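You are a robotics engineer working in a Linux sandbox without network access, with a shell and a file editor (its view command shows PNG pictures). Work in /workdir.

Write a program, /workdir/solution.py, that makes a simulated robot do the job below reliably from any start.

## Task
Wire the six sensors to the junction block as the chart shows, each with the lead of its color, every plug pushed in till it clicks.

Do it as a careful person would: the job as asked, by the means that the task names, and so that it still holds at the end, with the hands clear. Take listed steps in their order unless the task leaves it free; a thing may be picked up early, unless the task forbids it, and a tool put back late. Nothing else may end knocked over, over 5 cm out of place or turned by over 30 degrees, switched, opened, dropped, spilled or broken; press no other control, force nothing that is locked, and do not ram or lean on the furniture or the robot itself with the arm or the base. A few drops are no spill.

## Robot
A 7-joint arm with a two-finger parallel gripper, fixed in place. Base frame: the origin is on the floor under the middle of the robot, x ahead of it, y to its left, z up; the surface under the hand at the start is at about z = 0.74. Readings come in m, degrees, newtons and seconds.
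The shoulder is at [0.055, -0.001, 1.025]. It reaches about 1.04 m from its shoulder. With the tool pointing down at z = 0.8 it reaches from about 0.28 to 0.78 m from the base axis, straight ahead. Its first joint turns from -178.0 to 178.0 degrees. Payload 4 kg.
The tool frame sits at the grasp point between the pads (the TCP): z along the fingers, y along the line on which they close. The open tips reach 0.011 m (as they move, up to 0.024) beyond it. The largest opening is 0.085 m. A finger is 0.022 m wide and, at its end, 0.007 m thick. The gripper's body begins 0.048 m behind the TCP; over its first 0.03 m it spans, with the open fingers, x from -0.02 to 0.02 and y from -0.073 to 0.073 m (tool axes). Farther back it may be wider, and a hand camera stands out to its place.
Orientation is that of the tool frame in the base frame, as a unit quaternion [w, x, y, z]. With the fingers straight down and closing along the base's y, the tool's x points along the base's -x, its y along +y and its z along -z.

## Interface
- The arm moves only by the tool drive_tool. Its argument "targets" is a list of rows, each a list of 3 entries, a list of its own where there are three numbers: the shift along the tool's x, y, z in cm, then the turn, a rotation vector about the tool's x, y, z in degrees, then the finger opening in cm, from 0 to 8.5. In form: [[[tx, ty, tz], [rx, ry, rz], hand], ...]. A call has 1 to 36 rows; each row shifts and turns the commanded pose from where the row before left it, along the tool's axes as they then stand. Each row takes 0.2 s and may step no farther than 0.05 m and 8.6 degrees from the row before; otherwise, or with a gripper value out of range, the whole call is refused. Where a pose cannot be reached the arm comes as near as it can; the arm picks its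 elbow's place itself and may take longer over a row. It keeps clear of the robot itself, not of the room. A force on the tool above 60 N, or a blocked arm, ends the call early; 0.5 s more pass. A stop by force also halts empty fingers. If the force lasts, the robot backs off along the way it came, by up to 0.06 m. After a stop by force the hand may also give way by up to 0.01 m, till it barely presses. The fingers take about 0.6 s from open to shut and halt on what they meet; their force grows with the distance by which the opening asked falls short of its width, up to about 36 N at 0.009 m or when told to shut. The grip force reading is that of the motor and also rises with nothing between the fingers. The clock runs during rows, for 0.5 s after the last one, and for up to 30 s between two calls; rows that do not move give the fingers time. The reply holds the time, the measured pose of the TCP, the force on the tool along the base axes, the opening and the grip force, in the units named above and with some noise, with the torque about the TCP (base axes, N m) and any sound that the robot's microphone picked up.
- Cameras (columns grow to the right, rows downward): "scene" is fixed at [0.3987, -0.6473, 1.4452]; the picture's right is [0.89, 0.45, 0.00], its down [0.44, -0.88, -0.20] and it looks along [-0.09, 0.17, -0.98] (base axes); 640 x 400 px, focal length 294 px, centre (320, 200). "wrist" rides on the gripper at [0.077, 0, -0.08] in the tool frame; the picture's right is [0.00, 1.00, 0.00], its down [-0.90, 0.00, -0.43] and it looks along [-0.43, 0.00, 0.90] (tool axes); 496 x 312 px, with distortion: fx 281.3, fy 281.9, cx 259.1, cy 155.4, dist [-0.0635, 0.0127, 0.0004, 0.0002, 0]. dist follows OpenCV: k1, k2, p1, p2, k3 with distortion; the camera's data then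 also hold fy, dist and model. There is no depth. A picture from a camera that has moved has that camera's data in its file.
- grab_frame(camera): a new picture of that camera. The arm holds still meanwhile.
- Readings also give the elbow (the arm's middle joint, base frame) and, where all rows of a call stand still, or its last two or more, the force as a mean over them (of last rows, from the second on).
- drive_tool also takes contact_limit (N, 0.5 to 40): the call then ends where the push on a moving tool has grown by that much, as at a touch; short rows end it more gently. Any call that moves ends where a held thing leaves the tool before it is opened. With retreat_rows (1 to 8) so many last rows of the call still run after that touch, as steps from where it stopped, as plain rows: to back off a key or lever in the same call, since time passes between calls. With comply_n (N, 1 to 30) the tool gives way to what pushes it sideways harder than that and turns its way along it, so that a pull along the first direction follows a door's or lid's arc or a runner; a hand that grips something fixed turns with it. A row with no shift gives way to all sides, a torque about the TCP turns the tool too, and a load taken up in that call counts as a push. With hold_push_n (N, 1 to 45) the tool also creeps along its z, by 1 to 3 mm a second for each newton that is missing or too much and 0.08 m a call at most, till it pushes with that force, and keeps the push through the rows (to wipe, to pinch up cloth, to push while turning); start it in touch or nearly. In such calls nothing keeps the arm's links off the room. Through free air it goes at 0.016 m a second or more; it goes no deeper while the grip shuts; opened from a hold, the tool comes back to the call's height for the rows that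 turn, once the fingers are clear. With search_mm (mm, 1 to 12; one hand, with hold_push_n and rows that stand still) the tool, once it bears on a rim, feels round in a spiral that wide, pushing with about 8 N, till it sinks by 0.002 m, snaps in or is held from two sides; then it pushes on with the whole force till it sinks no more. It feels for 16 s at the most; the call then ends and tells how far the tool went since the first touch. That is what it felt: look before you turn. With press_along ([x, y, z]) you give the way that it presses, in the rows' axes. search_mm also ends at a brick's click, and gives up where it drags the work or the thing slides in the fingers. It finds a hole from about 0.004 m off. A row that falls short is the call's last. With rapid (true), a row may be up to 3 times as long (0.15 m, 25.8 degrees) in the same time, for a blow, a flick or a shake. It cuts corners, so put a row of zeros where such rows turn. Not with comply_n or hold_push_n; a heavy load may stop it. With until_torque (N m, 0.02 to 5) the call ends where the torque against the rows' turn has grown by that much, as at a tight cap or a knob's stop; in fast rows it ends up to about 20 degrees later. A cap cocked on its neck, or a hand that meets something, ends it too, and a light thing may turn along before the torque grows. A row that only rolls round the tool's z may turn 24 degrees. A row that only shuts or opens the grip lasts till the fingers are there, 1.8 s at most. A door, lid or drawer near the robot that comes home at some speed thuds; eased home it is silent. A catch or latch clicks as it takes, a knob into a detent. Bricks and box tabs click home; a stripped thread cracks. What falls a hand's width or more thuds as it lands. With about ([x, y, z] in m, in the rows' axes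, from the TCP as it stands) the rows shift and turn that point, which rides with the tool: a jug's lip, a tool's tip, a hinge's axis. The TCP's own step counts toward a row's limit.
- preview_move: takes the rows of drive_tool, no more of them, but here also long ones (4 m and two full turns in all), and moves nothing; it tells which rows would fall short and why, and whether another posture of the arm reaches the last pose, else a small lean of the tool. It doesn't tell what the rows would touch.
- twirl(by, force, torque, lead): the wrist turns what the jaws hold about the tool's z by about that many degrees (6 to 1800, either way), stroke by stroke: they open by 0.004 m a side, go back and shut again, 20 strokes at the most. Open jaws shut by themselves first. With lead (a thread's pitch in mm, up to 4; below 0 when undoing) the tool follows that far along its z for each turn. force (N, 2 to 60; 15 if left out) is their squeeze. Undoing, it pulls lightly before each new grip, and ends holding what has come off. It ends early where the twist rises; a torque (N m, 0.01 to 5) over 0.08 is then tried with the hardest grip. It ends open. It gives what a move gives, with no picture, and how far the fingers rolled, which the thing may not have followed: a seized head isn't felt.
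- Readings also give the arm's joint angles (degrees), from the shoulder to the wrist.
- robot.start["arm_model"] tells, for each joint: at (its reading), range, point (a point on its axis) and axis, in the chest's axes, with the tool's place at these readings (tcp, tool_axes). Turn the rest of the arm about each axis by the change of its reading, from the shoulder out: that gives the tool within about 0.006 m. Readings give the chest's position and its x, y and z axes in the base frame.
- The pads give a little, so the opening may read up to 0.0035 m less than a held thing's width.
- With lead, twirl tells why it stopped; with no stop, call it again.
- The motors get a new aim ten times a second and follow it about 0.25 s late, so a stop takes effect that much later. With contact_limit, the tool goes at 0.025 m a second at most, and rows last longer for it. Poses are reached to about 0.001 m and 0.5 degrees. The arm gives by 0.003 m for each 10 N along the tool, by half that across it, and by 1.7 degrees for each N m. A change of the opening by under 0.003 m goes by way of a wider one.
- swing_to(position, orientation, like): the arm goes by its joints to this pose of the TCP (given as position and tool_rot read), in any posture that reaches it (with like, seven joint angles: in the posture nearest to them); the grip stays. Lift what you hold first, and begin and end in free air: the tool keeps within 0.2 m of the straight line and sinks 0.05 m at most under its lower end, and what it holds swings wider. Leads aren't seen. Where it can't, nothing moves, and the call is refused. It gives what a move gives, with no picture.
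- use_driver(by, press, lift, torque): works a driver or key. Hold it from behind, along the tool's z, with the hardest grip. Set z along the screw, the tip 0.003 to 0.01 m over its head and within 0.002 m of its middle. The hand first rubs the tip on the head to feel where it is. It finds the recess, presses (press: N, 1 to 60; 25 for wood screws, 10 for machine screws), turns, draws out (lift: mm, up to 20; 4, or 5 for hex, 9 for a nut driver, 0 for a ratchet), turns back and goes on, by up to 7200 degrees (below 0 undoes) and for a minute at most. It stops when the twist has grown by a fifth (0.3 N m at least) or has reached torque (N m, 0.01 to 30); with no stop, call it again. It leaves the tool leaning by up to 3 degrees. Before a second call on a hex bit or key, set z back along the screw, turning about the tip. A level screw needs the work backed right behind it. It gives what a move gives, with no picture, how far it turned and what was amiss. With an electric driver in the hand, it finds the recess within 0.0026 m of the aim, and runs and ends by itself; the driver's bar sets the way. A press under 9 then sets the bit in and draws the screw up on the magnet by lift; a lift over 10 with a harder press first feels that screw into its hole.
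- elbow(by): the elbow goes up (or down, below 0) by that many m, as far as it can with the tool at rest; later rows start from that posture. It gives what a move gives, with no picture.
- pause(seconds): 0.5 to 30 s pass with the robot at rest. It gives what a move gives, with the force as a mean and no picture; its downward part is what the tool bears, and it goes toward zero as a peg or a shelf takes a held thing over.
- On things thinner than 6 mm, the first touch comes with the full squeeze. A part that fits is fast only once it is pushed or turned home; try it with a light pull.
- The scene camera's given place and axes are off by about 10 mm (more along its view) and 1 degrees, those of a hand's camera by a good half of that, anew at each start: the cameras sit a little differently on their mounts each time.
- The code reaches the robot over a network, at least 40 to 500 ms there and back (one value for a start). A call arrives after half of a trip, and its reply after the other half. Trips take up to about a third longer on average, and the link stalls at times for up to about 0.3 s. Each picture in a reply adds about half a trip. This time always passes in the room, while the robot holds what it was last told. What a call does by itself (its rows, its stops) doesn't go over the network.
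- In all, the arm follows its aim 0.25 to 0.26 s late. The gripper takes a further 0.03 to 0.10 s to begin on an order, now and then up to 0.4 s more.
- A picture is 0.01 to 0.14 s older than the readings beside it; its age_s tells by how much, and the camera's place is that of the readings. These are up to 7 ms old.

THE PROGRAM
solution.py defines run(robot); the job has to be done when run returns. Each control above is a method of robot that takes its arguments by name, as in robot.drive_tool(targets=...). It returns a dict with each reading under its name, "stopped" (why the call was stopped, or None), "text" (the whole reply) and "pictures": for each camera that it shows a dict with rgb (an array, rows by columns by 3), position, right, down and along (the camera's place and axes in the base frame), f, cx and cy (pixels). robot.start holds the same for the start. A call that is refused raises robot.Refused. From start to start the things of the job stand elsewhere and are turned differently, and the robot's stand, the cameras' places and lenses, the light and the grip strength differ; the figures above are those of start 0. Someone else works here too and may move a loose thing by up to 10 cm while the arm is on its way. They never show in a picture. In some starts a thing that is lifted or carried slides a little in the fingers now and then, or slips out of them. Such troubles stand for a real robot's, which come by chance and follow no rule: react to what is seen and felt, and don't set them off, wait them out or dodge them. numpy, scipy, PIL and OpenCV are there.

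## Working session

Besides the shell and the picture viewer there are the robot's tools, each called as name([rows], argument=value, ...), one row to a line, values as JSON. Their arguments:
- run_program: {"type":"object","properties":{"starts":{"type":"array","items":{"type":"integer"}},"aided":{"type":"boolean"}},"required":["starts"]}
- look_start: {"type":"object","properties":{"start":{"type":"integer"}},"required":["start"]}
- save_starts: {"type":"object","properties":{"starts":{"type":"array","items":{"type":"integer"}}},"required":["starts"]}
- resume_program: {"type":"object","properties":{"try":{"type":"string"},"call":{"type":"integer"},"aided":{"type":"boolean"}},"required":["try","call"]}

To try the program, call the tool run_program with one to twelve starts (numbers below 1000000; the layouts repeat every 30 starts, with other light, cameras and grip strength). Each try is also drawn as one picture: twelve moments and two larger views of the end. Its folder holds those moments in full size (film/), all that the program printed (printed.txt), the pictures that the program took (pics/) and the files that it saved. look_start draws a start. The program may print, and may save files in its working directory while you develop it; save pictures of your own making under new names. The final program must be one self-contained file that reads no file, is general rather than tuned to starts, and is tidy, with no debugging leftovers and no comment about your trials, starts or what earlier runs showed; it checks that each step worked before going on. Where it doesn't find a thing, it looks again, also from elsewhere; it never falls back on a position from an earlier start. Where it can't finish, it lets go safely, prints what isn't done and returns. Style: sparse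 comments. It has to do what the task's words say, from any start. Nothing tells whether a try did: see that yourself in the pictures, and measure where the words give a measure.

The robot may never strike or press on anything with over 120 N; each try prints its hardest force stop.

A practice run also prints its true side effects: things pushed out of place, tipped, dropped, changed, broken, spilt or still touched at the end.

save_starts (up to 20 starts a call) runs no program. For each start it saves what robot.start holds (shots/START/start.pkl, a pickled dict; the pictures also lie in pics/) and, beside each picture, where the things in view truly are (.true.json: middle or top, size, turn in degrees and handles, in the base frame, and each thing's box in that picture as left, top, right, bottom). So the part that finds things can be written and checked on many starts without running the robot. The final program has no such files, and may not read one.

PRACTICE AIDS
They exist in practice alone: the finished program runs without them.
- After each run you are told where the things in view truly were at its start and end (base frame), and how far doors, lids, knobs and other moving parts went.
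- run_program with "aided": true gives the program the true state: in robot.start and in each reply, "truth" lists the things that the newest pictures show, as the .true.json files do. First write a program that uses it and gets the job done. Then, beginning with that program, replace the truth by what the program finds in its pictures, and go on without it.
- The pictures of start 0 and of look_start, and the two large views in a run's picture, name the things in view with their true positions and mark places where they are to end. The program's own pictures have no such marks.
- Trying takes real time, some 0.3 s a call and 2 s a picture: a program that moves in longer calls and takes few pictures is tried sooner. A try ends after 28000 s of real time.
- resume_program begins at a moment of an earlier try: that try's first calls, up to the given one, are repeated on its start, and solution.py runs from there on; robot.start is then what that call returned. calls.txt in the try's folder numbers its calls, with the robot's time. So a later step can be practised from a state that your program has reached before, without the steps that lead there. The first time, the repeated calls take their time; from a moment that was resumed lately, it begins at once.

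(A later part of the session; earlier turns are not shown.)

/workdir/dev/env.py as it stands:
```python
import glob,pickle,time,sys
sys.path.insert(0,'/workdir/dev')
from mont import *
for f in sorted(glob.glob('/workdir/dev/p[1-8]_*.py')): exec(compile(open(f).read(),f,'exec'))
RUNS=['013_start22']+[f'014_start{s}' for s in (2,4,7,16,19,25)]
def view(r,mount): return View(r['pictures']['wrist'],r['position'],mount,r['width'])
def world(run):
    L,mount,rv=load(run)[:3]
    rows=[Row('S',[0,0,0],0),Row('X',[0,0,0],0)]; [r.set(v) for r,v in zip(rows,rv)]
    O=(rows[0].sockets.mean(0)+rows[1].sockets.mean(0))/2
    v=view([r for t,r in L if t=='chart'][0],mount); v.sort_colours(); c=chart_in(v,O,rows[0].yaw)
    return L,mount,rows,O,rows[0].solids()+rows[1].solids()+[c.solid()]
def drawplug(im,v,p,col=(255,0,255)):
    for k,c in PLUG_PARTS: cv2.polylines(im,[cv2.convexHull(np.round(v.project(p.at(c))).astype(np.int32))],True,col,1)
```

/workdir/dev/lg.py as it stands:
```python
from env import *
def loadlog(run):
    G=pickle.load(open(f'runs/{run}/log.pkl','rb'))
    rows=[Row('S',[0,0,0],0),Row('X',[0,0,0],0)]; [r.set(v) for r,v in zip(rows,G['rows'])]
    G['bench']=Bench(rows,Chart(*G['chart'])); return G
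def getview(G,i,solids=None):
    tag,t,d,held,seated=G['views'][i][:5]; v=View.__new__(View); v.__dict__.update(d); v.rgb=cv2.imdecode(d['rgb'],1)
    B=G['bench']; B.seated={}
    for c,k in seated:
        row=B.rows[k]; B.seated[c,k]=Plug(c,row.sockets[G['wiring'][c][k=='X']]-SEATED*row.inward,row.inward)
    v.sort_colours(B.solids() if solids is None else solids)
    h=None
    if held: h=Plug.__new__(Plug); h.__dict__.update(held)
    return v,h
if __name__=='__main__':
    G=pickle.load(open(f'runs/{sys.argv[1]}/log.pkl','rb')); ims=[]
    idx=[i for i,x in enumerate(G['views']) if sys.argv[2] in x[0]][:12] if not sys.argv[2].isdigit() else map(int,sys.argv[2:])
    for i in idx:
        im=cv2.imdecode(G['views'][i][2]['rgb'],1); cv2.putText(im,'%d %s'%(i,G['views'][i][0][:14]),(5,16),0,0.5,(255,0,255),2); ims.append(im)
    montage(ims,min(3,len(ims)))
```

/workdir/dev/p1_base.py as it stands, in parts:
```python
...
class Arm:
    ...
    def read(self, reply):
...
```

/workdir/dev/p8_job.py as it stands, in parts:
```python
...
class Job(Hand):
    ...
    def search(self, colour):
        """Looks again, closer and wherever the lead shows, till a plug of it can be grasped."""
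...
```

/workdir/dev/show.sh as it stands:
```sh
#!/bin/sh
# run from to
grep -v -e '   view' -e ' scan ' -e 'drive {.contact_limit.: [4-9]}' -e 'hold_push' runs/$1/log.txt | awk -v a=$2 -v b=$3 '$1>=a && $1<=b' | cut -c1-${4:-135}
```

```bash
cd /workdir; cat dev/top.py; cat dev/p6_bench.py; cat dev/p7_hand.py
```

```text
# top-down rectified views: run u0 v0 size idx...
from lg import *
def top(G,i,u0,v0,size,px=300):
    B=G['bench']; v=View.__new__(View); d=G['views'][i][2]; v.__dict__.update(d); v.rgb=cv2.imdecode(d['rgb'],1)
    pts=grid(B.place(u0,v0,0.005),B.along,-B.inward,(size,size),size/px); im=v.sample(v.rgb,pts)
    for u in np.arange(-0.7,0.71,0.1):
        for w in np.arange(-0.3,0.51,0.1): cv2.circle(im,(int(px/2+(u-u0)*px/size),int(px/2-(w-v0)*px/size)),1 if abs(w)>0.01 else 2,(255,0,255),-1)
    cv2.putText(im,'%d %ds %s'%(i,G['views'][i][1],G['views'][i][0][:6]),(5,16),0,0.5,(255,255,0),1); return im
if __name__=='__main__':
    ims=[]
    for spec in sys.argv[1:]:
        run,u0,v0,size,t0,t1=spec.split(','); G=loadlog(run); u0,v0,size,t0,t1=map(float,(u0,v0,size,t0,t1)); P=G['bench'].place(u0,v0); last=-99
        for i,x in enumerate(G['views']):
            v=View.__new__(View); v.__dict__.update(x[2]); uv=v.project(P)
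            if t0<=x[1]<=t1 and 20<uv[0]<476 and 0<uv[1]<290 and (P-v.position)@v.axes[:,2]>0.05 and 'chart' not in x[0] and x[1]-last>float(__import__('os').environ.get('GAP',0)): ims.append(top(G,i,u0,v0,size)); last=x[1]
    montage(ims[:15],5)


# ------------------------------------------------------------------- bench

class Bench:
    """What is known of the workplace; u goes along the rail to the right, v inward from the sockets."""

    CELL, SIZE = 0.00125, (1.6, 1.0)
    FRONT = -0.19   # colours nearer the robot than this are floor markings

    def __init__(self, rows, chart):
        self.rows, self.chart = {row.kind: row for row in rows}, chart
        self.origin = np.array([*np.mean([row.sockets for row in rows], (0, 1))[:2], TABLE_Z])
        self.along = unit((rows[1].centre - rows[0].centre) * [1, 1, 0])
        self.inward = np.cross(UP, self.along)
        self.yaw = bearing(self.inward)
        self.seated = {}   # (colour, row's kind): plug
        self.loose = []
        self.cells = grid(self.place(0, 0.1, 0.004), self.along, self.inward, self.SIZE, self.CELL)
        self.layers = {name: np.zeros(self.cells.shape[:2], np.float32) for name in (*COLOURS, "table")}
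        self.trust = np.zeros(self.cells.shape[:2], np.float32)

    def place(self, u, v, height=0.0):
        return self.origin + u * self.along + v * self.inward + height * UP

    def local(self, points):
        return (points - self.origin) @ np.array([self.along, self.inward, UP]).T

    def fixtures(self):
        return [solid for row in self.rows.values() for solid in row.solids()] + ([self.chart.solid()] if self.chart else [])

    def solids(self):
        return self.fixtures() + [plug.solid() for plug in self.seated.values()]

    def ends_done(self, colour):
        return [kind for kind in self.rows if (colour, kind) in self.seated]

    def record(self, views, colours):
        """Enters views from above in the map and in the list of loose plugs."""
        self.trust -= 1
        found = []
        for view in views:
            rays = self.cells - view.position
            trust = 1 - 0.9 * rays[..., 2] / np.linalg.norm(rays, axis=2)
            better = (trust > self.trust) & (view.sample(view.clear["table"], self.cells) > 0.99)
            self.trust[better] = trust[better]
            for name, layer in self.layers.items():
                layer[better] = view.sample(view.maps[name], self.cells)[better]
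            below, size = view.on_level(view.centre, TABLE_Z), 2.2 * (view.position[2] - TABLE_Z)
            for plug in (plug for colour in colours for plug in plugs_in(view, colour, below, size)):
                u, v, _ = self.local(plug.centre)
                if abs(u) < 0.7 and self.FRONT < v < 0.55:
                    found.append((np.linalg.norm(plug.centre - view.position), plug.inspect(view)))
        for colour in COLOURS:
            self.layers[colour][:round((self.FRONT - 0.1 + self.SIZE[1] / 2) / self.CELL)] = 0
        self.loose = [plug for plug in self.loose if plug.colour in colours
                      and not any(view.shows(plug.at([(-0.025, 0, 0), (0.04, 0, 0)])) for view in views)]
        self.note([plug for _, plug in sorted(found, key=lambda item: item[0])])

    def note(self, plugs):
        """Adds loose plugs; of those in one place, the first counts."""
        known, self.loose = self.loose, []
        for plug in plugs + known:
            if all(np.linalg.norm(plug.centre - other.centre) > 0.012 for other in self.loose):
                self.loose.append(plug)

    def read(self, image, points):
        cells = (self.local(points)[..., :2] - [0, 0.1] + np.array(self.SIZE) / 2) / self.CELL
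        return ndimage.map_coordinates(image, [cells[..., 1], cells[..., 0]], order=1)

    def pieces(self, colour):
        """The cells of each stretch of a lead that shows on the table."""
        labels, count = ndimage.label(self.layers[colour] > 0.25, np.ones((3, 3)))
        pieces = []
        for k, window in enumerate(ndimage.find_objects(labels), 1):
            cells = np.argwhere(labels[window] == k) + [window[0].start, window[1].start]
            if 30 < len(cells) < 5000 and self.layers[colour][tuple(cells.T)].max() > 0.75:
                ring = np.clip(cells[::4, None] + [(-8, 0), (8, 0), (0, -8), (0, 8)], 0, np.array(labels.shape) - 1)
                if self.layers["table"][ring[..., 0], ring[..., 1]].mean() > 0.2:
                    pieces.append(cells)
        return pieces

    def covered_by(self, colour, others):
        """How often other leads cross over this one."""
        above = ndimage.maximum_filter(sum((self.layers[other] for other in others), 0 * self.trust), 3)
        count = 0
        for a, b in combinations(self.pieces(colour), 2):
            gaps, nearest = cKDTree(a).query(b)
            line = np.linspace(a[nearest[gaps.argmin()]], b[gaps.argmin()], 9)[2:-2]
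            count += gaps.min() * self.CELL < 0.035 and ndimage.map_coordinates(above, line.T, order=1).mean() > 0.3
        return count

    def clutter(self, colour):
        """A map of how near other leads and the table's edges are once this lead is lifted."""
        own = ndimage.maximum_filter(self.layers[colour], 7)
        leads = np.clip(sum(self.layers[other] for other in COLOURS if other != colour), 0, 1)
        void = ndimage.minimum_filter(np.clip(1 - self.layers["table"] - leads - own, 0, 1), 13)
        return cv2.GaussianBlur(ramp(leads, 0.3, 0.7), (0, 0), 20) + 3 * cv2.GaussianBlur(void, (0, 0), 28)

    def spots(self, colour):
        """Places on the table, and how little room each offers."""
        points = grid(self.place(0, 0), self.along, self.inward, (1.08, 0.4), 0.02).reshape(-1, 3)
        room = np.min([solid.distance(points + 0.03 * UP) for solid in self.solids()], 0)
        forward = np.maximum(-0.06 - self.local(points)[:, 1], 0)
        return points, self.read(self.clutter(colour), points) + 4 * np.maximum(0.09 - room, 0) + 2 * forward


# -------------------------------------------------------------------- hand

ASTRIDE = 0.026     # opening on the way to a plug
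HELD_AT = 0.0185    # a plug's axis beyond the TCP
CABLE = 0.006
ALOFT = TABLE_Z + 0.33
STYLES = sorted((abs(tilt) / 30 + (tilt < 0) / 2 + abs(roll) / 9 + (opening < ASTRIDE) / 2 + (flip < 0),
                 flip, rad(tilt), rad(roll), opening)
                for flip, tilt, roll, opening in product((1, -1), range(-30, 41, 10), (0, -9, 9, -16, 16), (ASTRIDE, 0.021)))


class Grasp:
    """The open hand astride a plug, its tips no lower than floor."""

    def __init__(self, plug, style, floor):
        self.plug, self.style = plug, style
        self.cost, flip, tilt, roll, self.opening = style
        x, z = flip * plug.axis, -plug.above
        self.R = R = np.column_stack([x, np.cross(z, x), z]) @ turn([roll, 0, 0]) @ turn([0, tilt, 0])
        self.up = unit(UP - R[2, 1] * R[:, 1])
        p = plug.centre - HELD_AT * R[:, 2]
        lowest = min((p + finger(self.opening, side)[0] @ R.T)[:, 2].min() for side in (-1, 1))
        self.p = p + self.up * max(0.0, floor - lowest) / self.up[2]
        self.above = self.p - 0.09 * R[:, 2]
        self.depth = (plug.centre - self.p) @ R[:, 2]
        self.direct = False

    def sweep(self):
        ways = [-s * self.R[:, 2] for s in (0, 0.015, 0.03, 0.05, 0.09)] + [s * self.up for s in (0.02, 0.05, 0.1)]
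        return [(self.p + way, self.R) for way in ways]


def in_hand(plug, p, R):
    """The plug in the tool's axes once the pads have squared it up."""
    return Plug(plug.colour, (plug.centre - p) @ R * [1, 0, 1], plug.axis @ R * [1, 0, 1], -UP)


def tool_for(held, centre, axis):
    """The tool pose that puts the held plug there, level."""
    goal = Plug(held.colour, centre, axis)
    R = np.column_stack([goal.axis, goal.aside, goal.above]) @ np.array([held.axis, held.aside, held.above])
    return centre - R @ held.centre, R


class Hand:
    """Moves about the bench, looks, and takes and lays down plugs."""

    def __init__(self, robot):
        self.robot, self.arm = robot, Arm(robot)
        self.kinematics = self.arm.kinematics
        self.mount = np.zeros(6)
        self.bench = None
        self.held = None

    def obstacles(self):
        return self.bench.solids() if self.bench else []

    def room(self, poses, opening, solids=None):
        """For each pose, how far the hand is from the solids."""
        middles, radii = hand_balls(opening)
        points = np.array([p + middles @ R.T for p, R in poses])
        gaps = [(solid.distance(points) - radii).min(1) for solid in (self.obstacles() if solids is None else solids)]
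        return np.min(gaps + [np.ones(len(poses))], 0)

    def reaches(self, p, R):
        q = self.kinematics.solve(p, R)
        return q is not None and all(solid.distance(self.kinematics.forearm(q)).min() > 0.065 for solid in self.obstacles())

    def free(self, p, R, margin=0.015):
        return self.room([(p, R)], self.arm.opening)[0] > margin and self.reaches(p, R)

    def way_to(self, p, R):
        """Poses that lead to a pose, over whatever stands between."""
        near, opening = self.kinematics.near, max(self.arm.opening, self.arm.width)
        ends = [(self.arm.position, self.arm.axes), (p, R)]
        needed = min(0.03, *self.room(ends, opening)) - 0.003
        lowest = TABLE_Z + (0.18 if np.linalg.norm((p - ends[0][0])[:2]) > 0.13 else 0.09)
        for level in np.arange(lowest, TABLE_Z + 0.46, 0.06):
            raised = [near(q + (level - q[2]) * UP, axes) for q, axes in ends if q[2] < level]
            poses = route([ends[0], *raised, ends[1]])
            if self.room(poses, opening).min() >= needed:
                return [near(*pose) for pose in poses[:-1]] + [(p, R)]
        raise Trouble("no free way")

    def swing_over(self, p, R):
        """Goes by the joints, which also sets the elbow right, if that way is free."""
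        q = self.kinematics.solve(p, R)
        if q is None:
            return False
        poses = [self.kinematics.forward(between)[:2] for between in np.linspace(self.arm.joints, q, 16)]
        return self.room(poses, 0.085).min() > 0.03 and min(at[2] for at, _ in poses) > TABLE_Z + 0.2 and self.arm.swing(p, R)

    def travel(self, p, R):
        arm, kinematics = self.arm, self.kinematics
        if not kinematics.stable(arm.joints) or not kinematics.stable(kinematics.solve(p, R)) and p[2] > ALOFT - 0.06:
            self.rise(ALOFT - 0.05)
            over = (p, R) if p[2] > ALOFT - 0.06 else kinematics.near(p + (ALOFT - 0.05 - p[2]) * UP, R)
            if self.swing_over(*over) and arm.miss(p, R)[0] < 0.005:
                return
        if not arm.follow(self.way_to(p, R)) or arm.miss(p, R)[0] > 0.01:
            raise Trouble("the arm did not get there")

    def rise(self, level=ALOFT):
        arm = self.arm
        if arm.position[2] < level - 0.01:
            poses = route([(arm.position, arm.axes), (arm.position + (level - arm.position[2]) * UP, arm.axes)])
            arm.follow([self.kinematics.near(*pose) for pose in poses])

    def carry(self, stops, guard=6.0, step=0.02):
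        """Takes what is held through the stops; with a guard, it halts at a pull of that many newtons."""
        arm, near = self.arm, self.kinematics.near
        poses = route([(arm.position, arm.axes)] + [near(*stop) for stop in stops])
        options = dict(contact_limit=guard) if guard else {}
        if not arm.follow([near(*pose) for pose in poses], step=step, swivel=5.0, **options):
            raise Trouble("the lead caught or slipped")

    def look(self, solids=None):
        self.arm.drive([], rest=1 if abs(self.arm.width - self.arm.opening) < 0.005 or self.held else 3)
        picture = self.robot.grab_frame(camera="wrist")["pictures"]["wrist"]
        view = View(picture, self.arm.position, self.mount, self.arm.width)
        view.sort_colours(self.obstacles() if solids is None else solids)
        return view

    def look_at(self, point, distance, yaw=None, tilts=(25, 35, 15, 45, 55), solids=None):
        self.arm.opening = 0.085
        for farther, tilt in product((0, 0.08, 0.16), tilts):
            pose = pose_to_see(point, bearing(point) if yaw is None else yaw, rad(tilt), distance + farther)
            if self.free(*pose):
                try:
                    self.travel(*pose)
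                    return self.look(solids)
                except Trouble:
                    self.rise()
        return None

    def sight(self, grasp):
        """The plug as two close views show it, the second from straight above the grasp."""
        expected, R = grasp.plug, grasp.R
        self.arm.opening = grasp.opening
        aside = unit(R[:, 1] * [1, 1, 0])
        shifts = [s * aside + h * UP for s, h in product((0.1, -0.1), (0.03, 0.08))] + [0.05 * UP - 0.07 * R[:, 0], 0.1 * UP]
        stands = [next((grasp.above + shift for shift in shifts if self.free(grasp.above + shift, R)), grasp.above), grasp.above]
        views, plugs = [], []
        for stand in stands:
            self.travel(stand, R)
            views.append(self.look())
            seen = plugs_in(views[-1], expected.colour, expected.centre, 0.16, expected.centre[2])
            plugs.append(min((plug for plug in seen if plug.axis @ expected.axis > 0.8),
                             key=lambda plug: np.linalg.norm(plug.centre - expected.centre), default=None))
        self.bench.loose.remove(expected)
        if plugs[1] is None:
            raise Trouble("the plug is not where it was")
        plug = plugs[0] and locate(*plugs, views) or plugs[1]
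        self.bench.note([plug.inspect(views[1])] + [other for other in seen if other is not plugs[1]])
        return plug

    def close_on(self, p, R, way, widths):
        """Comes down against `way` onto a pose and grips a thing of such a width; gives the pose it gripped in."""
        arm = self.arm
        opening = arm.opening
        if arm.miss(p + 0.09 * way, R)[0] > 0.015:
            self.travel(p + 0.07 * way, R)
        arm.settle(p + 0.03 * way, R, 0.001)
        if arm.shift(p - arm.position, step=0.004, contact_limit=6):
            arm.settle(p, R, 0.0007, tries=1)
        elif np.linalg.norm(arm.position - p) < CABLE + 0.001:
            arm.shift(0.0015 * way)
        else:
            arm.shift(0.08 * way)
            raise Trouble("something is in the fingers' way")
        for _ in range(2):
            pose = arm.position, arm.axes
            arm.grip(0.0)
            if widths[0] < arm.width < widths[1]:
                return pose
            too_wide = arm.width > widths[0]
            arm.grip(opening)
            if not too_wide:
                break
            arm.shift(0.005 * way)   # above a cable that lies alongside
        arm.shift(0.08 * way)
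        raise Trouble("the fingers caught too much") if too_wide else Empty("the fingers missed")

    def take(self, grasp):
        self.arm.opening = grasp.opening
        self.held = in_hand(grasp.plug, *self.close_on(grasp.p, grasp.R, -grasp.R[:, 2], (0.012, 0.0175)))

    def holds(self):
        return self.held is not None and self.arm.width > 0.011

    def release(self, opening=0.024):
        self.held = None
        self.arm.grip(opening)
        self.rise(self.arm.position[2] + 0.1)

    def refit_held(self):
        """Looks at the plug in the fingers, in case it has slid."""
        arm, colour = self.arm, self.held.colour
        view = self.look(self.bench.fixtures())
        view.clear[colour] *= colour != "white"   # its body lies in the hand's shadow
        view.maps[colour] = ramp(view.maps[colour], 0.05, 0.4) * view.clear[colour]
        expected = self.held.carried(arm.position, arm.axes)
        steps = dict(along=0.002, aside=0.001, above=0.001, yaw=0.03, pitch=0.08)
        leeway = dict(along=0.004, aside=0.001, above=0.001, yaw=0.02, pitch=0.05)
        for along in (0, -0.008, 0.008):
            plug = fit_plug(expected.moved(along=along), [view], steps, leeway)
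            if plug.nose > 0.6:
                break
        if not self.holds() or plug.nose < 0.6:
            raise Trouble("the plug does not sit well in the fingers")
        local = plug.carried(-arm.position @ arm.axes, arm.axes.T)
        self.held = Plug(plug.colour, local.centre, local.axis, -UP)
```

```bash
cd /workdir; python3 dev/top.py 026_start32,-0.38,0.0,0.55,100,1030
```

```text
(no output)
```

View /workdir/tmp/a.png

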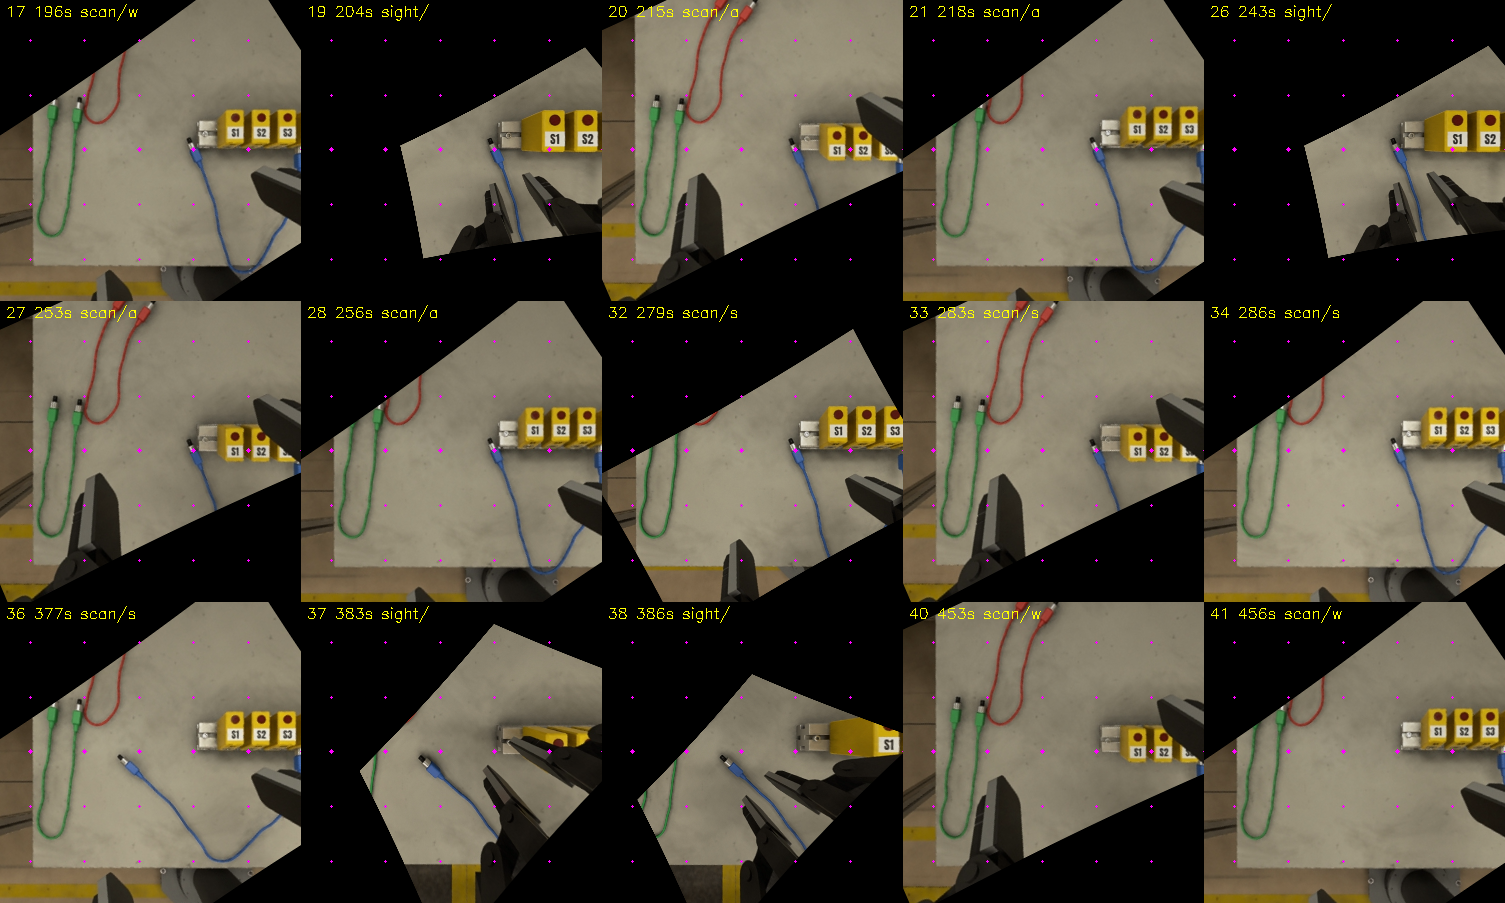

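```bash
cd /workdir; python3 dev/top.py 026_start32,-0.35,0.0,0.65,620,1030
```

```text
(no output)
```

View /workdir/tmp/a.png

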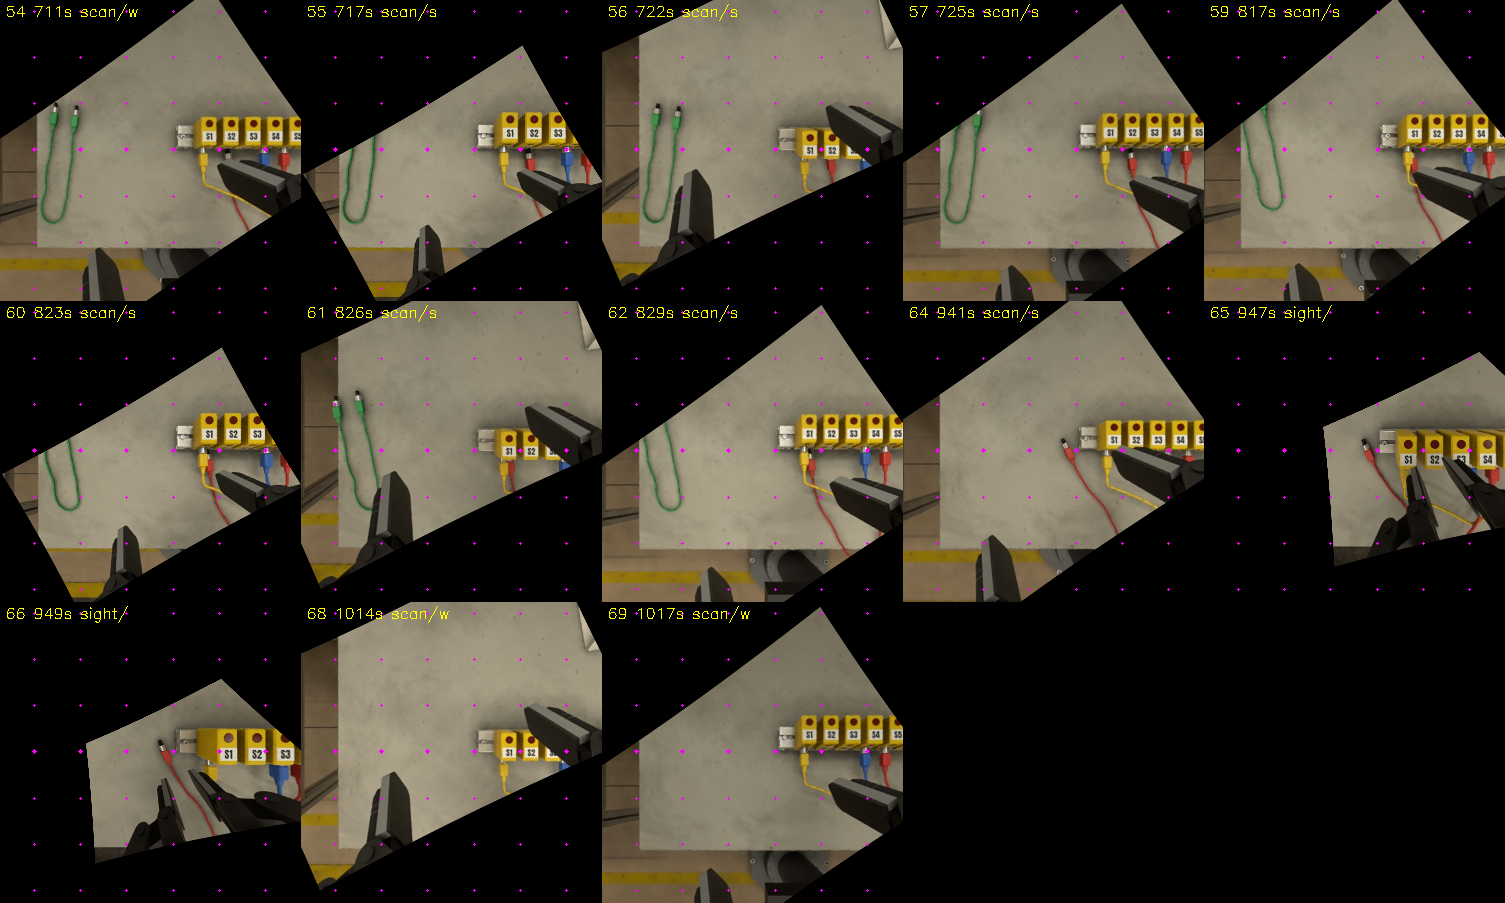

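```bash
cd /workdir; ls runs | tr '\n' ' '; cat dev/x_watch.py dev/x_lay.py dev/x_fast.py | cut -c1-200; cat dev/mkfast.py; cat dev/lg.py
```

```text
002_start1 004_start0 005_start0 005_start1 005_start11 005_start15 005_start19 005_start21 005_start22 005_start25 005_start26 005_start28 005_start4 005_start8 006_start0 007_start0 008_start0 009_start0 010_start0 011_start0 013_start22 014_start16 014_start19 014_start2 014_start25 014_start4 014_start7 015_start0 016_start0 018_start2 019_start16 019_start2 019_start25 019_start7 020_start16 020_start2 020_start25 021_start16 021_start2 021_start7 022_start11 022_start16 022_start19 022_start2 022_start22 022_start25 022_start4 022_start7 023_start19 023_start22 023_start4 024_start22 024_start4 025_start2 026_start31 026_start32 026_start37 026_start41 026_start46 026_start52 _drv2 = Arm.drive
WATCH = dict(job=None, last={})
def _peek(arm):
    job = WATCH['job']; r = arm.robot.grab_frame(camera='scene'); P = {}
    for t in r['truth']:
        if t['name'].endswith('plug'): P.setdefault(t['name'][:-5], []).append(job.bench.local(np.array(t['centre'])))
    s = ''
    for c, ps in P.items():
        old = WATCH['last'].get(c)
        if old is None or max(min(np.linalg.norm(p - q) for q in old) for p in ps) > 0.004:
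            s += ' %s' % c[0] + ''.join('(%d %d%s)' % (*(1000 * p[:2]), ' z%d' % (1000 * p[2]) if p[2] > 0.011 else '') for p in ps); WATCH['last'][c] = ps
    LOG['lines'].append('%6.1f W %s' % (arm.reply['time_s'], s))
def _chunk(self, rows, rest=0, **o):
    rows = list(rows)
    if not WATCH['job'] or 'hold_push_n' in o or not rows or o.get('contact_limit', 10) != 10: return _drv2(self, rows, rest, **o)
    n = 3 if o else 10
    for i in range(0, len(rows), n):
        if not _drv2(self, rows[i:i + n], rest if i + n >= len(rows) else 0, **o): return False
        _peek(self)
    return True
Arm.drive = _chunk
def _work(self):
    self.prepare(); self.scan(EVERYWHERE)
    g = self.pick_up(self.choose(self.unfinished())); kind = self.row_for(g.plug)
    WATCH['job'] = self; _peek(self.arm)
    self.hang_and_lay(self.landing(g.plug.colour, kind)[0], kind, g.style[2])
    for _ in range(12):
        self.arm.drive([], rest=15); _peek(self.arm)
Job.work = _work
Job.let_go = lambda s: None
Job.rise = (lambda f: lambda s, *a: None if s.held else f(s, *a))(Job.rise)
def _work(self):
    self.prepare(); b, arm = self.bench, self.arm
    colour, side = {2: ('white', 1), 7: ('blue', -1), 16: ('orange', 1), 25: ('yellow', 1)}[self.key]
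    self.scan(STATIONS[side]); g = self.choose([colour]); self.take(self.plan(self.sight(g), [g.style])); lean = g.style[2]
    twin = [p for p in b.loose if p.colour == colour and p is not g.plug][0]
    twin = -np.sign((twin.centre - g.plug.centre) @ g.plug.aside)
    def free():
        r = self.robot.grab_frame(camera='scene')
        T = [t for t in r['truth'] if t['name'] == colour + ' plug' and t['centre'][2] < 0.8]
        return ' '.join('(%.2f %.2f %d)' % (*(np.array(_L(self, t['centre']))[:2] * [side, 1]), int(side * np.degrees(wrap(b.yaw - rad(t['yaw'] + 90))))) for t in T) or '?'
    arm.shift(0.2 * UP)
    def P(u, v, h, pitch, yaw=0): return b.place(side * u, v, h), tool_axes(b.yaw + side * rad(yaw), lean + rad(pitch))
    def go(stops, step=0.02):
        try: _carry(self, stops, None, step)
        except Trouble: print('short')
    for side in (side, -side):
        go([P(0.35, 0, 0.56, 45)], 0.03)
        for var in 'ABC':
            out = []
            for us, u0 in ((0.09, 0.42), (0.17, 0.42), (0.25, 0.47)):
                v0, yaw, pitch, low = {'A': (0.01, 0, 45, 0.36), 'B': (0.0, 35, 40, 0.3), 'C': (-0.02, 0, 20, 0.36)}[var]
                go([P(u0 - 0.06, v0, 0.5, pitch, yaw)], 0.04); go([P(u0, v0, 0.53, pitch, yaw)], 0.012)
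                arm.drive([], rest=3)
                go([P(u0 - (0.05 if var != 'A' else 0), v0 - 0.02 * (var == 'B'), low, pitch, yaw)], 0.012)
                go([P(us + 0.08, -0.08, 0.2, 0, yaw / 2), P(us, -0.065, 0.128, 0)])
                out.append(free())
            print('twin outward' if twin == side else 'twin inward ', var, *out)
Job.work = _work
Job.let_go = lambda s: None

KNOWN = {16: ([0.2222, -0.6406, 1.4484], [[0.49094825031622824, 0.24972723419033327, 0.8126535201375787, 0.0004333537808259248, 0.04001502173641359, 0.0156730168434421, 0.03246964125664725], [0.491059
def _prepare(self):
    key = min(KNOWN, key=lambda s: np.linalg.norm(np.array(KNOWN[s][0]) - self.robot.start['pictures']['scene']['position']))
    _, values, chart, mount, self.wiring = KNOWN[key]; self.key = key
    rows = [Row('S', [0, 0, 0], 0), Row('X', [0, 0, 0], 0)]
    [r.set(np.array(v)) for r, v in zip(rows, values)]
    self.bench, self.mount = Bench(rows, Chart(*chart)), np.array(mount)
    LOG.update(mount=self.mount, rows=[r.values for r in rows], chart=(self.bench.chart.foot, self.bench.chart.yaw), wiring=self.wiring)
    self.rise(TABLE_Z + 0.42)
Job.prepare = _prepare
import pickle,sys,glob,numpy as np
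out={}
for f in sorted(glob.glob('runs/*/log.pkl')):
    if int(f[5:8])<19: continue
    s=int(f.split('start')[1].split('/')[0])
    if s>=30: continue
    G=pickle.load(open(f,'rb'))
    if 'rows' not in G: continue
    st=pickle.load(open(f'shots/{s}/start.pkl','rb'))
    out[s]=(np.round(st['pictures']['scene']['position'],4).tolist(),[r.tolist() for r in G['rows']],(G['chart'][0].tolist(),float(G['chart'][1])),G['mount'].tolist(),G['wiring'])
open('dev/x_fast.py','w').write('''
KNOWN = %r
def _prepare(self):
    key = min(KNOWN, key=lambda s: np.linalg.norm(np.array(KNOWN[s][0]) - self.robot.start['pictures']['scene']['position']))
    _, values, chart, mount, self.wiring = KNOWN[key]; self.key = key
    rows = [Row('S', [0, 0, 0], 0), Row('X', [0, 0, 0], 0)]
    [r.set(np.array(v)) for r, v in zip(rows, values)]
    self.bench, self.mount = Bench(rows, Chart(*chart)), np.array(mount)
    LOG.update(mount=self.mount, rows=[r.values for r in rows], chart=(self.bench.chart.foot, self.bench.chart.yaw), wiring=self.wiring)
    self.rise(TABLE_Z + 0.42)
Job.prepare = _prepare
'''%out); print(list(out))
from env import *
def loadlog(run):
    G=pickle.load(open(f'runs/{run}/log.pkl','rb'))
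    rows=[Row('S',[0,0,0],0),Row('X',[0,0,0],0)]; [r.set(v) for r,v in zip(rows,G['rows'])]
    G['bench']=Bench(rows,Chart(*G['chart'])); return G
def getview(G,i,solids=None):
    tag,t,d,held,seated=G['views'][i][:5]; v=View.__new__(View); v.__dict__.update(d); v.rgb=cv2.imdecode(d['rgb'],1)
    B=G['bench']; B.seated={}
    for c,k in seated:
        row=B.rows[k]; B.seated[c,k]=Plug(c,row.sockets[G['wiring'][c][k=='X']]-SEATED*row.inward,row.inward)
    v.sort_colours(B.solids() if solids is None else solids)
    h=None
    if held: h=Plug.__new__(Plug); h.__dict__.update(held)
    return v,h
if __name__=='__main__':
    G=pickle.load(open(f'runs/{sys.argv[1]}/log.pkl','rb')); ims=[]
    idx=[i for i,x in enumerate(G['views']) if sys.argv[2] in x[0]][:12] if not sys.argv[2].isdigit() else map(int,sys.argv[2:])
    for i in idx:
        im=cv2.imdecode(G['views'][i][2]['rgb'],1); cv2.putText(im,'%d %s'%(i,G['views'][i][0][:14]),(5,16),0,0.5,(255,0,255),2); ims.append(im)
    montage(ims,min(3,len(ims)))
```

```bash
cd /workdir; cat > dev/landings.py <<'E'
# for each lay: first row, laid spot, where the free plug was then seen
import re,sys,glob,numpy as np
first=dict(yellow=(-.25,.09),green=(-.21,.13),orange=(-.17,.05),blue=(-.13,.21),red=(-.09,.25),white=(-.05,.17))
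for pat in sys.argv[1:]:
  for f in sorted(glob.glob('runs/%s_*/log.txt'%pat)):
    L=open(f).read().split('\n'); col=None; out=[]
    for i,l in enumerate(L):
        m=re.search(r' take ([a-z]+)\[(\S+), (\S+),.*flip(\S+) tilt(\S+) roll(\S+)',l)
        if m: col=m[1]; src=float(m[2]); over=abs(float(m[3])+0.025)<0.002; st=m[4],m[5],m[6]
        m=re.search(r' laid \[(\S+), (\S+),',l)
        if m:
            u,v=float(m[1]),float(m[2]); u0=first[col][u>0]
            nxt=next((x for x in L[i:] if ' scan ' in x),'')
            ps=re.findall(col+r'\[(\S+), (\S+), (\S+)\] y(\S+)',nxt)
            out.append('%s%s%s %.2f(%.2f,%.2f)->%s'%(col[:3],'^'*over,'x'*(src*u<0),abs(u0),abs(u),v,','.join('%.2f %.2f y%d'%(np.sign(u)*float(p[0]),float(p[1]),-np.sign(u)*int(p[3])) for p in ps) or 'NONE'))
    print(f.split('/')[1],' | '.join(out))
E
python3 dev/landings.py 022 026
```

```text
022_start11 
022_start16 
022_start19 
022_start2 
022_start22 
022_start25 
022_start4 
022_start7 
026_start31 yel 0.09(0.47,-0.04)->0.45 -0.08 y81 | blu 0.13(0.42,-0.03)->0.40 -0.04 y45 | gre 0.21(0.42,-0.01)->0.42 -0.02 y31 | whi 0.17(0.43,-0.03)->0.42 -0.01 y40 | ora 0.05(0.42,-0.01)->0.27 -0.02 y30 | red 0.09(0.42,-0.01)->0.34 -0.02 y41
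026_start32 blu 0.13(0.41,-0.02)->0.30 -0.01 y23 | blu^ 0.13(0.41,-0.02)->0.41 -0.03 y47 | yel 0.09(0.41,-0.00)->0.41 -0.02 y85 | red 0.09(0.42,-0.01)->NONE | red^ 0.09(0.44,-0.04)->NONE | red^ 0.09(0.44,0.02)->0.32 -0.00 y24 | whi 0.17(0.40,0.03)->0.39 0.03 y27 | ora 0.05(0.42,-0.01)->0.30 0.02 y31
026_start37 blu 0.13(0.40,-0.02)->0.42 -0.06 y55 | whi 0.17(0.42,-0.01)->0.44 -0.02 y43 | yel 0.09(0.42,-0.01)->0.31 -0.00 y34 | gre 0.21(0.41,-0.02)->0.45 -0.00 y37 | red 0.09(0.45,-0.04)->0.30 0.16 y-24,0.59 -0.04 y97 | red 0.09(0.45,-0.04)->0.37 -0.02 y46 | ora 0.05(0.44,0.02)->NONE | ora^ 0.05(0.42,-0.01)->NONE | ora^ 0.05(0.44,-0.03)->0.21 -0.05 y13 | ora^ 0.05(0.44,0.02)->NONE | ora^ 0.05(0.42,-0.01)->NONE | ora^ 0.05(0.44,-0.03)->NONE
026_start41 blu 0.13(0.40,-0.02)->0.39 -0.02 y40 | red 0.09(0.42,-0.01)->0.35 -0.02 y42 | yel 0.09(0.41,-0.02)->NONE | gre 0.21(0.42,-0.01)->NONE | gre^ 0.21(0.45,-0.04)->0.52 0.00 y45 | whi 0.17(0.42,-0.01)->0.44 -0.01 y42
026_start46 blu 0.13(0.41,-0.02)->0.41 -0.00 y56 | ora 0.05(0.42,-0.01)->0.31 -0.01 y40 | red 0.09(0.42,-0.01)->0.33 -0.00 y34 | yel 0.09(0.42,-0.01)->NONE | yel^ 0.09(0.45,-0.04)->0.39 0.03 y49 | whi 0.17(0.44,0.02)->0.30 0.09 y0 | gre 0.21(0.44,0.02)->0.46 0.01 y37
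026_start52 yel 0.09(0.46,-0.03)->0.26 -0.04 y9 | whi 0.17(0.43,-0.03)->0.30 0.01 y15 | whi^ 0.17(0.45,-0.04)->0.46 -0.05 y53 | red 0.09(0.42,-0.01)->NONE | red^ 0.09(0.45,-0.04)->0.37 -0.05 y49 | gre 0.21(0.42,-0.01)->0.44 0.03 y29 | orax 0.17(0.45,-0.04)->0.48 0.14 y-3,0.58 -0.03 y62 | ora 0.17(0.45,-0.04)->0.30 -0.02 y6 | blu 0.13(0.45,-0.04)->0.39 0.03 y32
```

```bash
cd /workdir; which gcc g++ cc clang; python3 -c "import numba" ; python3 -c "import mujoco"; for r in 021_start2 021_start16 021_start7; do echo $r; grep -e ' W ' -e ' take ' runs/$r/log.txt | cut -c1-110 | awk 'NF>2' | head -40; done; ls runs/021_start2/pics | wc -l
```

```text
021_start2
  23.6  take white[0.361, 0.105, 0.007] y7 p0 b0.91 n0.87 flip1 tilt0 roll0 op0.026 cost0.0 direct
021_start16
  22.3  take orange[0.513, 0.189, 0.007] y1 p0 b0.96 n0.83 flip1 tilt10 roll0 op0.026 cost0.3 direct
021_start7
  25.4  take blue[-0.321, 0.206, 0.007] y-20 p0 b0.92 n0.88 flip1 tilt0 roll0 op0.026 cost0.0 direct
48which: no gcc in (/usr/local/sbin:/usr/local/bin:/usr/sbin:/usr/bin:/sbin:/bin)
which: no g++ in (/usr/local/sbin:/usr/local/bin:/usr/sbin:/usr/bin:/sbin:/bin)
which: no cc in (/usr/local/sbin:/usr/local/bin:/usr/sbin:/usr/bin:/sbin:/bin)
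which: no clang in (/usr/local/sbin:/usr/local/bin:/usr/sbin:/usr/bin:/sbin:/bin)
Traceback (most recent call last):
  File "<string>", line 1, in <module>
    import numba
ModuleNotFoundError: No module named 'numba'
```

```bash
cd /workdir; dev/show.sh 026_start41 540 860 150 | head -40; grep ' scan ' runs/026_start41/log.txt | awk '$1>500 && $1<1400' | sed 's/b[01]\.[0-9]* n[-01.0-9]*//g' | grep -o -e '^ *[0-9.]* ' -e 'yellow[^;]*' -e 'orange[^;]*' | tr '\n' ' ' | sed 's/ \([0-9]*\.[0-9] \)/\n\1/g' | head -20;  GAP=5 python3 dev/top.py 026_start41,0.38,0.1,0.7,0,1330
```

```text
 557.6  sight yellow[0.232, 0.091, 0.007] y0 p0 b0.95 n0.80
 557.6  take yellow[0.232, 0.091, 0.007] y0 p0 b0.95 n0.80 flip1 tilt10 roll9 op0.026 cost1.3 direct
 567.0  took 0.0157 c[-0.8, -0.0, 22.9] pitch10.2 yaw0.0 off [-0.6 -0.5  1. ]
 610.2  laid [0.41, -0.02, 0.0]
 621.0  refit c[-1.5, 0.0, 23.0] pitch12.0 yaw0.3 0.0153
 634.0  pushed True ['snap'] off [-0.2  1.1  0.7]
 643.5 SEARCH yellow
 656.2 START OVER yellow
 656.2  take yellow[0.09, -0.026, 0.04] y0 p0 b0.00 n0.00 flip1 tilt0 roll0 op0.026 cost0.0 INDIRECT
 668.3  took 0.0153 c[0.0, 0.0, 18.3] pitch-0.2 yaw0.0 off [ 0.2  0.1 -0. ]
 672.5      drive {'contact_limit': 20} stop= heard=pop F=[-1.2, 1.0, -0.1] w=0.0153 j= 
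 693.1 !! TROUBLE in carry the lead caught or slipped | stopped in row 31: the force on the tool changed by as much as was asked; the commanded pose n
 716.2  set down [0.48, -0.0, 0.0]
 717.7      drive {} stop= heard=thud F=[-0.2, -0.7, -1.2] w=0.0235 j= 
 725.1      drive {} stop= heard=thud, thud, thud F=[0.3, -0.3, -1.4] w=0.0851 j= 
 744.2 WIRE green[-0.391, 0.261, 0.007] y-30 p0 b0.86 n0.70 flip1 tilt20 roll0 op0.026 cost0.7 direct []
 764.1  sight green[-0.391, 0.262, 0.007] y-32 p0 b0.92 n0.77
 764.1  take green[-0.391, 0.262, 0.007] y-32 p0 b0.92 n0.77 flip1 tilt20 roll0 op0.026 cost0.7 direct
 773.9  took 0.0149 c[-1.3, -0.0, 21.2] pitch19.8 yaw-0.0 off [-0.3 -0.3  0.4]
 812.7  laid [-0.42, -0.01, 0.0]
 823.6  refit c[-0.5, -0.0, 21.5] pitch21.5 yaw0.0 0.0147
 835.3  pushed True ['snap'] off [-0.1  1.2  0.9]
 846.4 SEARCH green

531.5  yellow[0.276, 0.092, 0.007] y0 p0  yellow[0.231, 0.09, 0.007] y0 p0  orange[0.45, 0.24, 0.007] y12 p0  orange[0.494, 0.249, 0.007] y11 p0  
643.5  orange[0.45, 0.24, 0.007] y12 p0  orange[0.494, 0.249, 0.007] y11 p0  
648.0  orange[0.45, 0.24, 0.007] y12 p0  orange[0.494, 0.249, 0.007] y11 p0  
656.2  
744.2  orange[0.459, 0.31, 0.007] y71 p0  
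846.4  orange[0.459, 0.31, 0.007] y71 p0  
852.2  orange[0.459, 0.31, 0.007] y71 p0  
860.6  orange[0.459, 0.31, 0.007] y71 p0  
956.5  orange[0.459, 0.31, 0.007] y71 p0 
1044.2  orange[0.459, 0.31, 0.007] y71 p0 
1146.1  orange[0.459, 0.31, 0.007] y71 p0 
1224.6  orange[0.459, 0.309, 0.007] y71 p0 
1252.4  orange[0.459, 0.309, 0.007] y71 p0 
1286.8  orange[0.459, 0.309, 0.007] y70 p0 
1324.5  orange[0.459, 0.31, 0.007] y71 p0 
1354.4  orange[0.459, 0.31, 0.007] y71 p0 
1365.2  orange[0.459, 0.31, 0.007] y71 p0 
1369.6  orange[0.459, 0.31, 0.007] y71 p0 
1375.1  orange[0.459, 0.31, 0.007] y71 p0 
```

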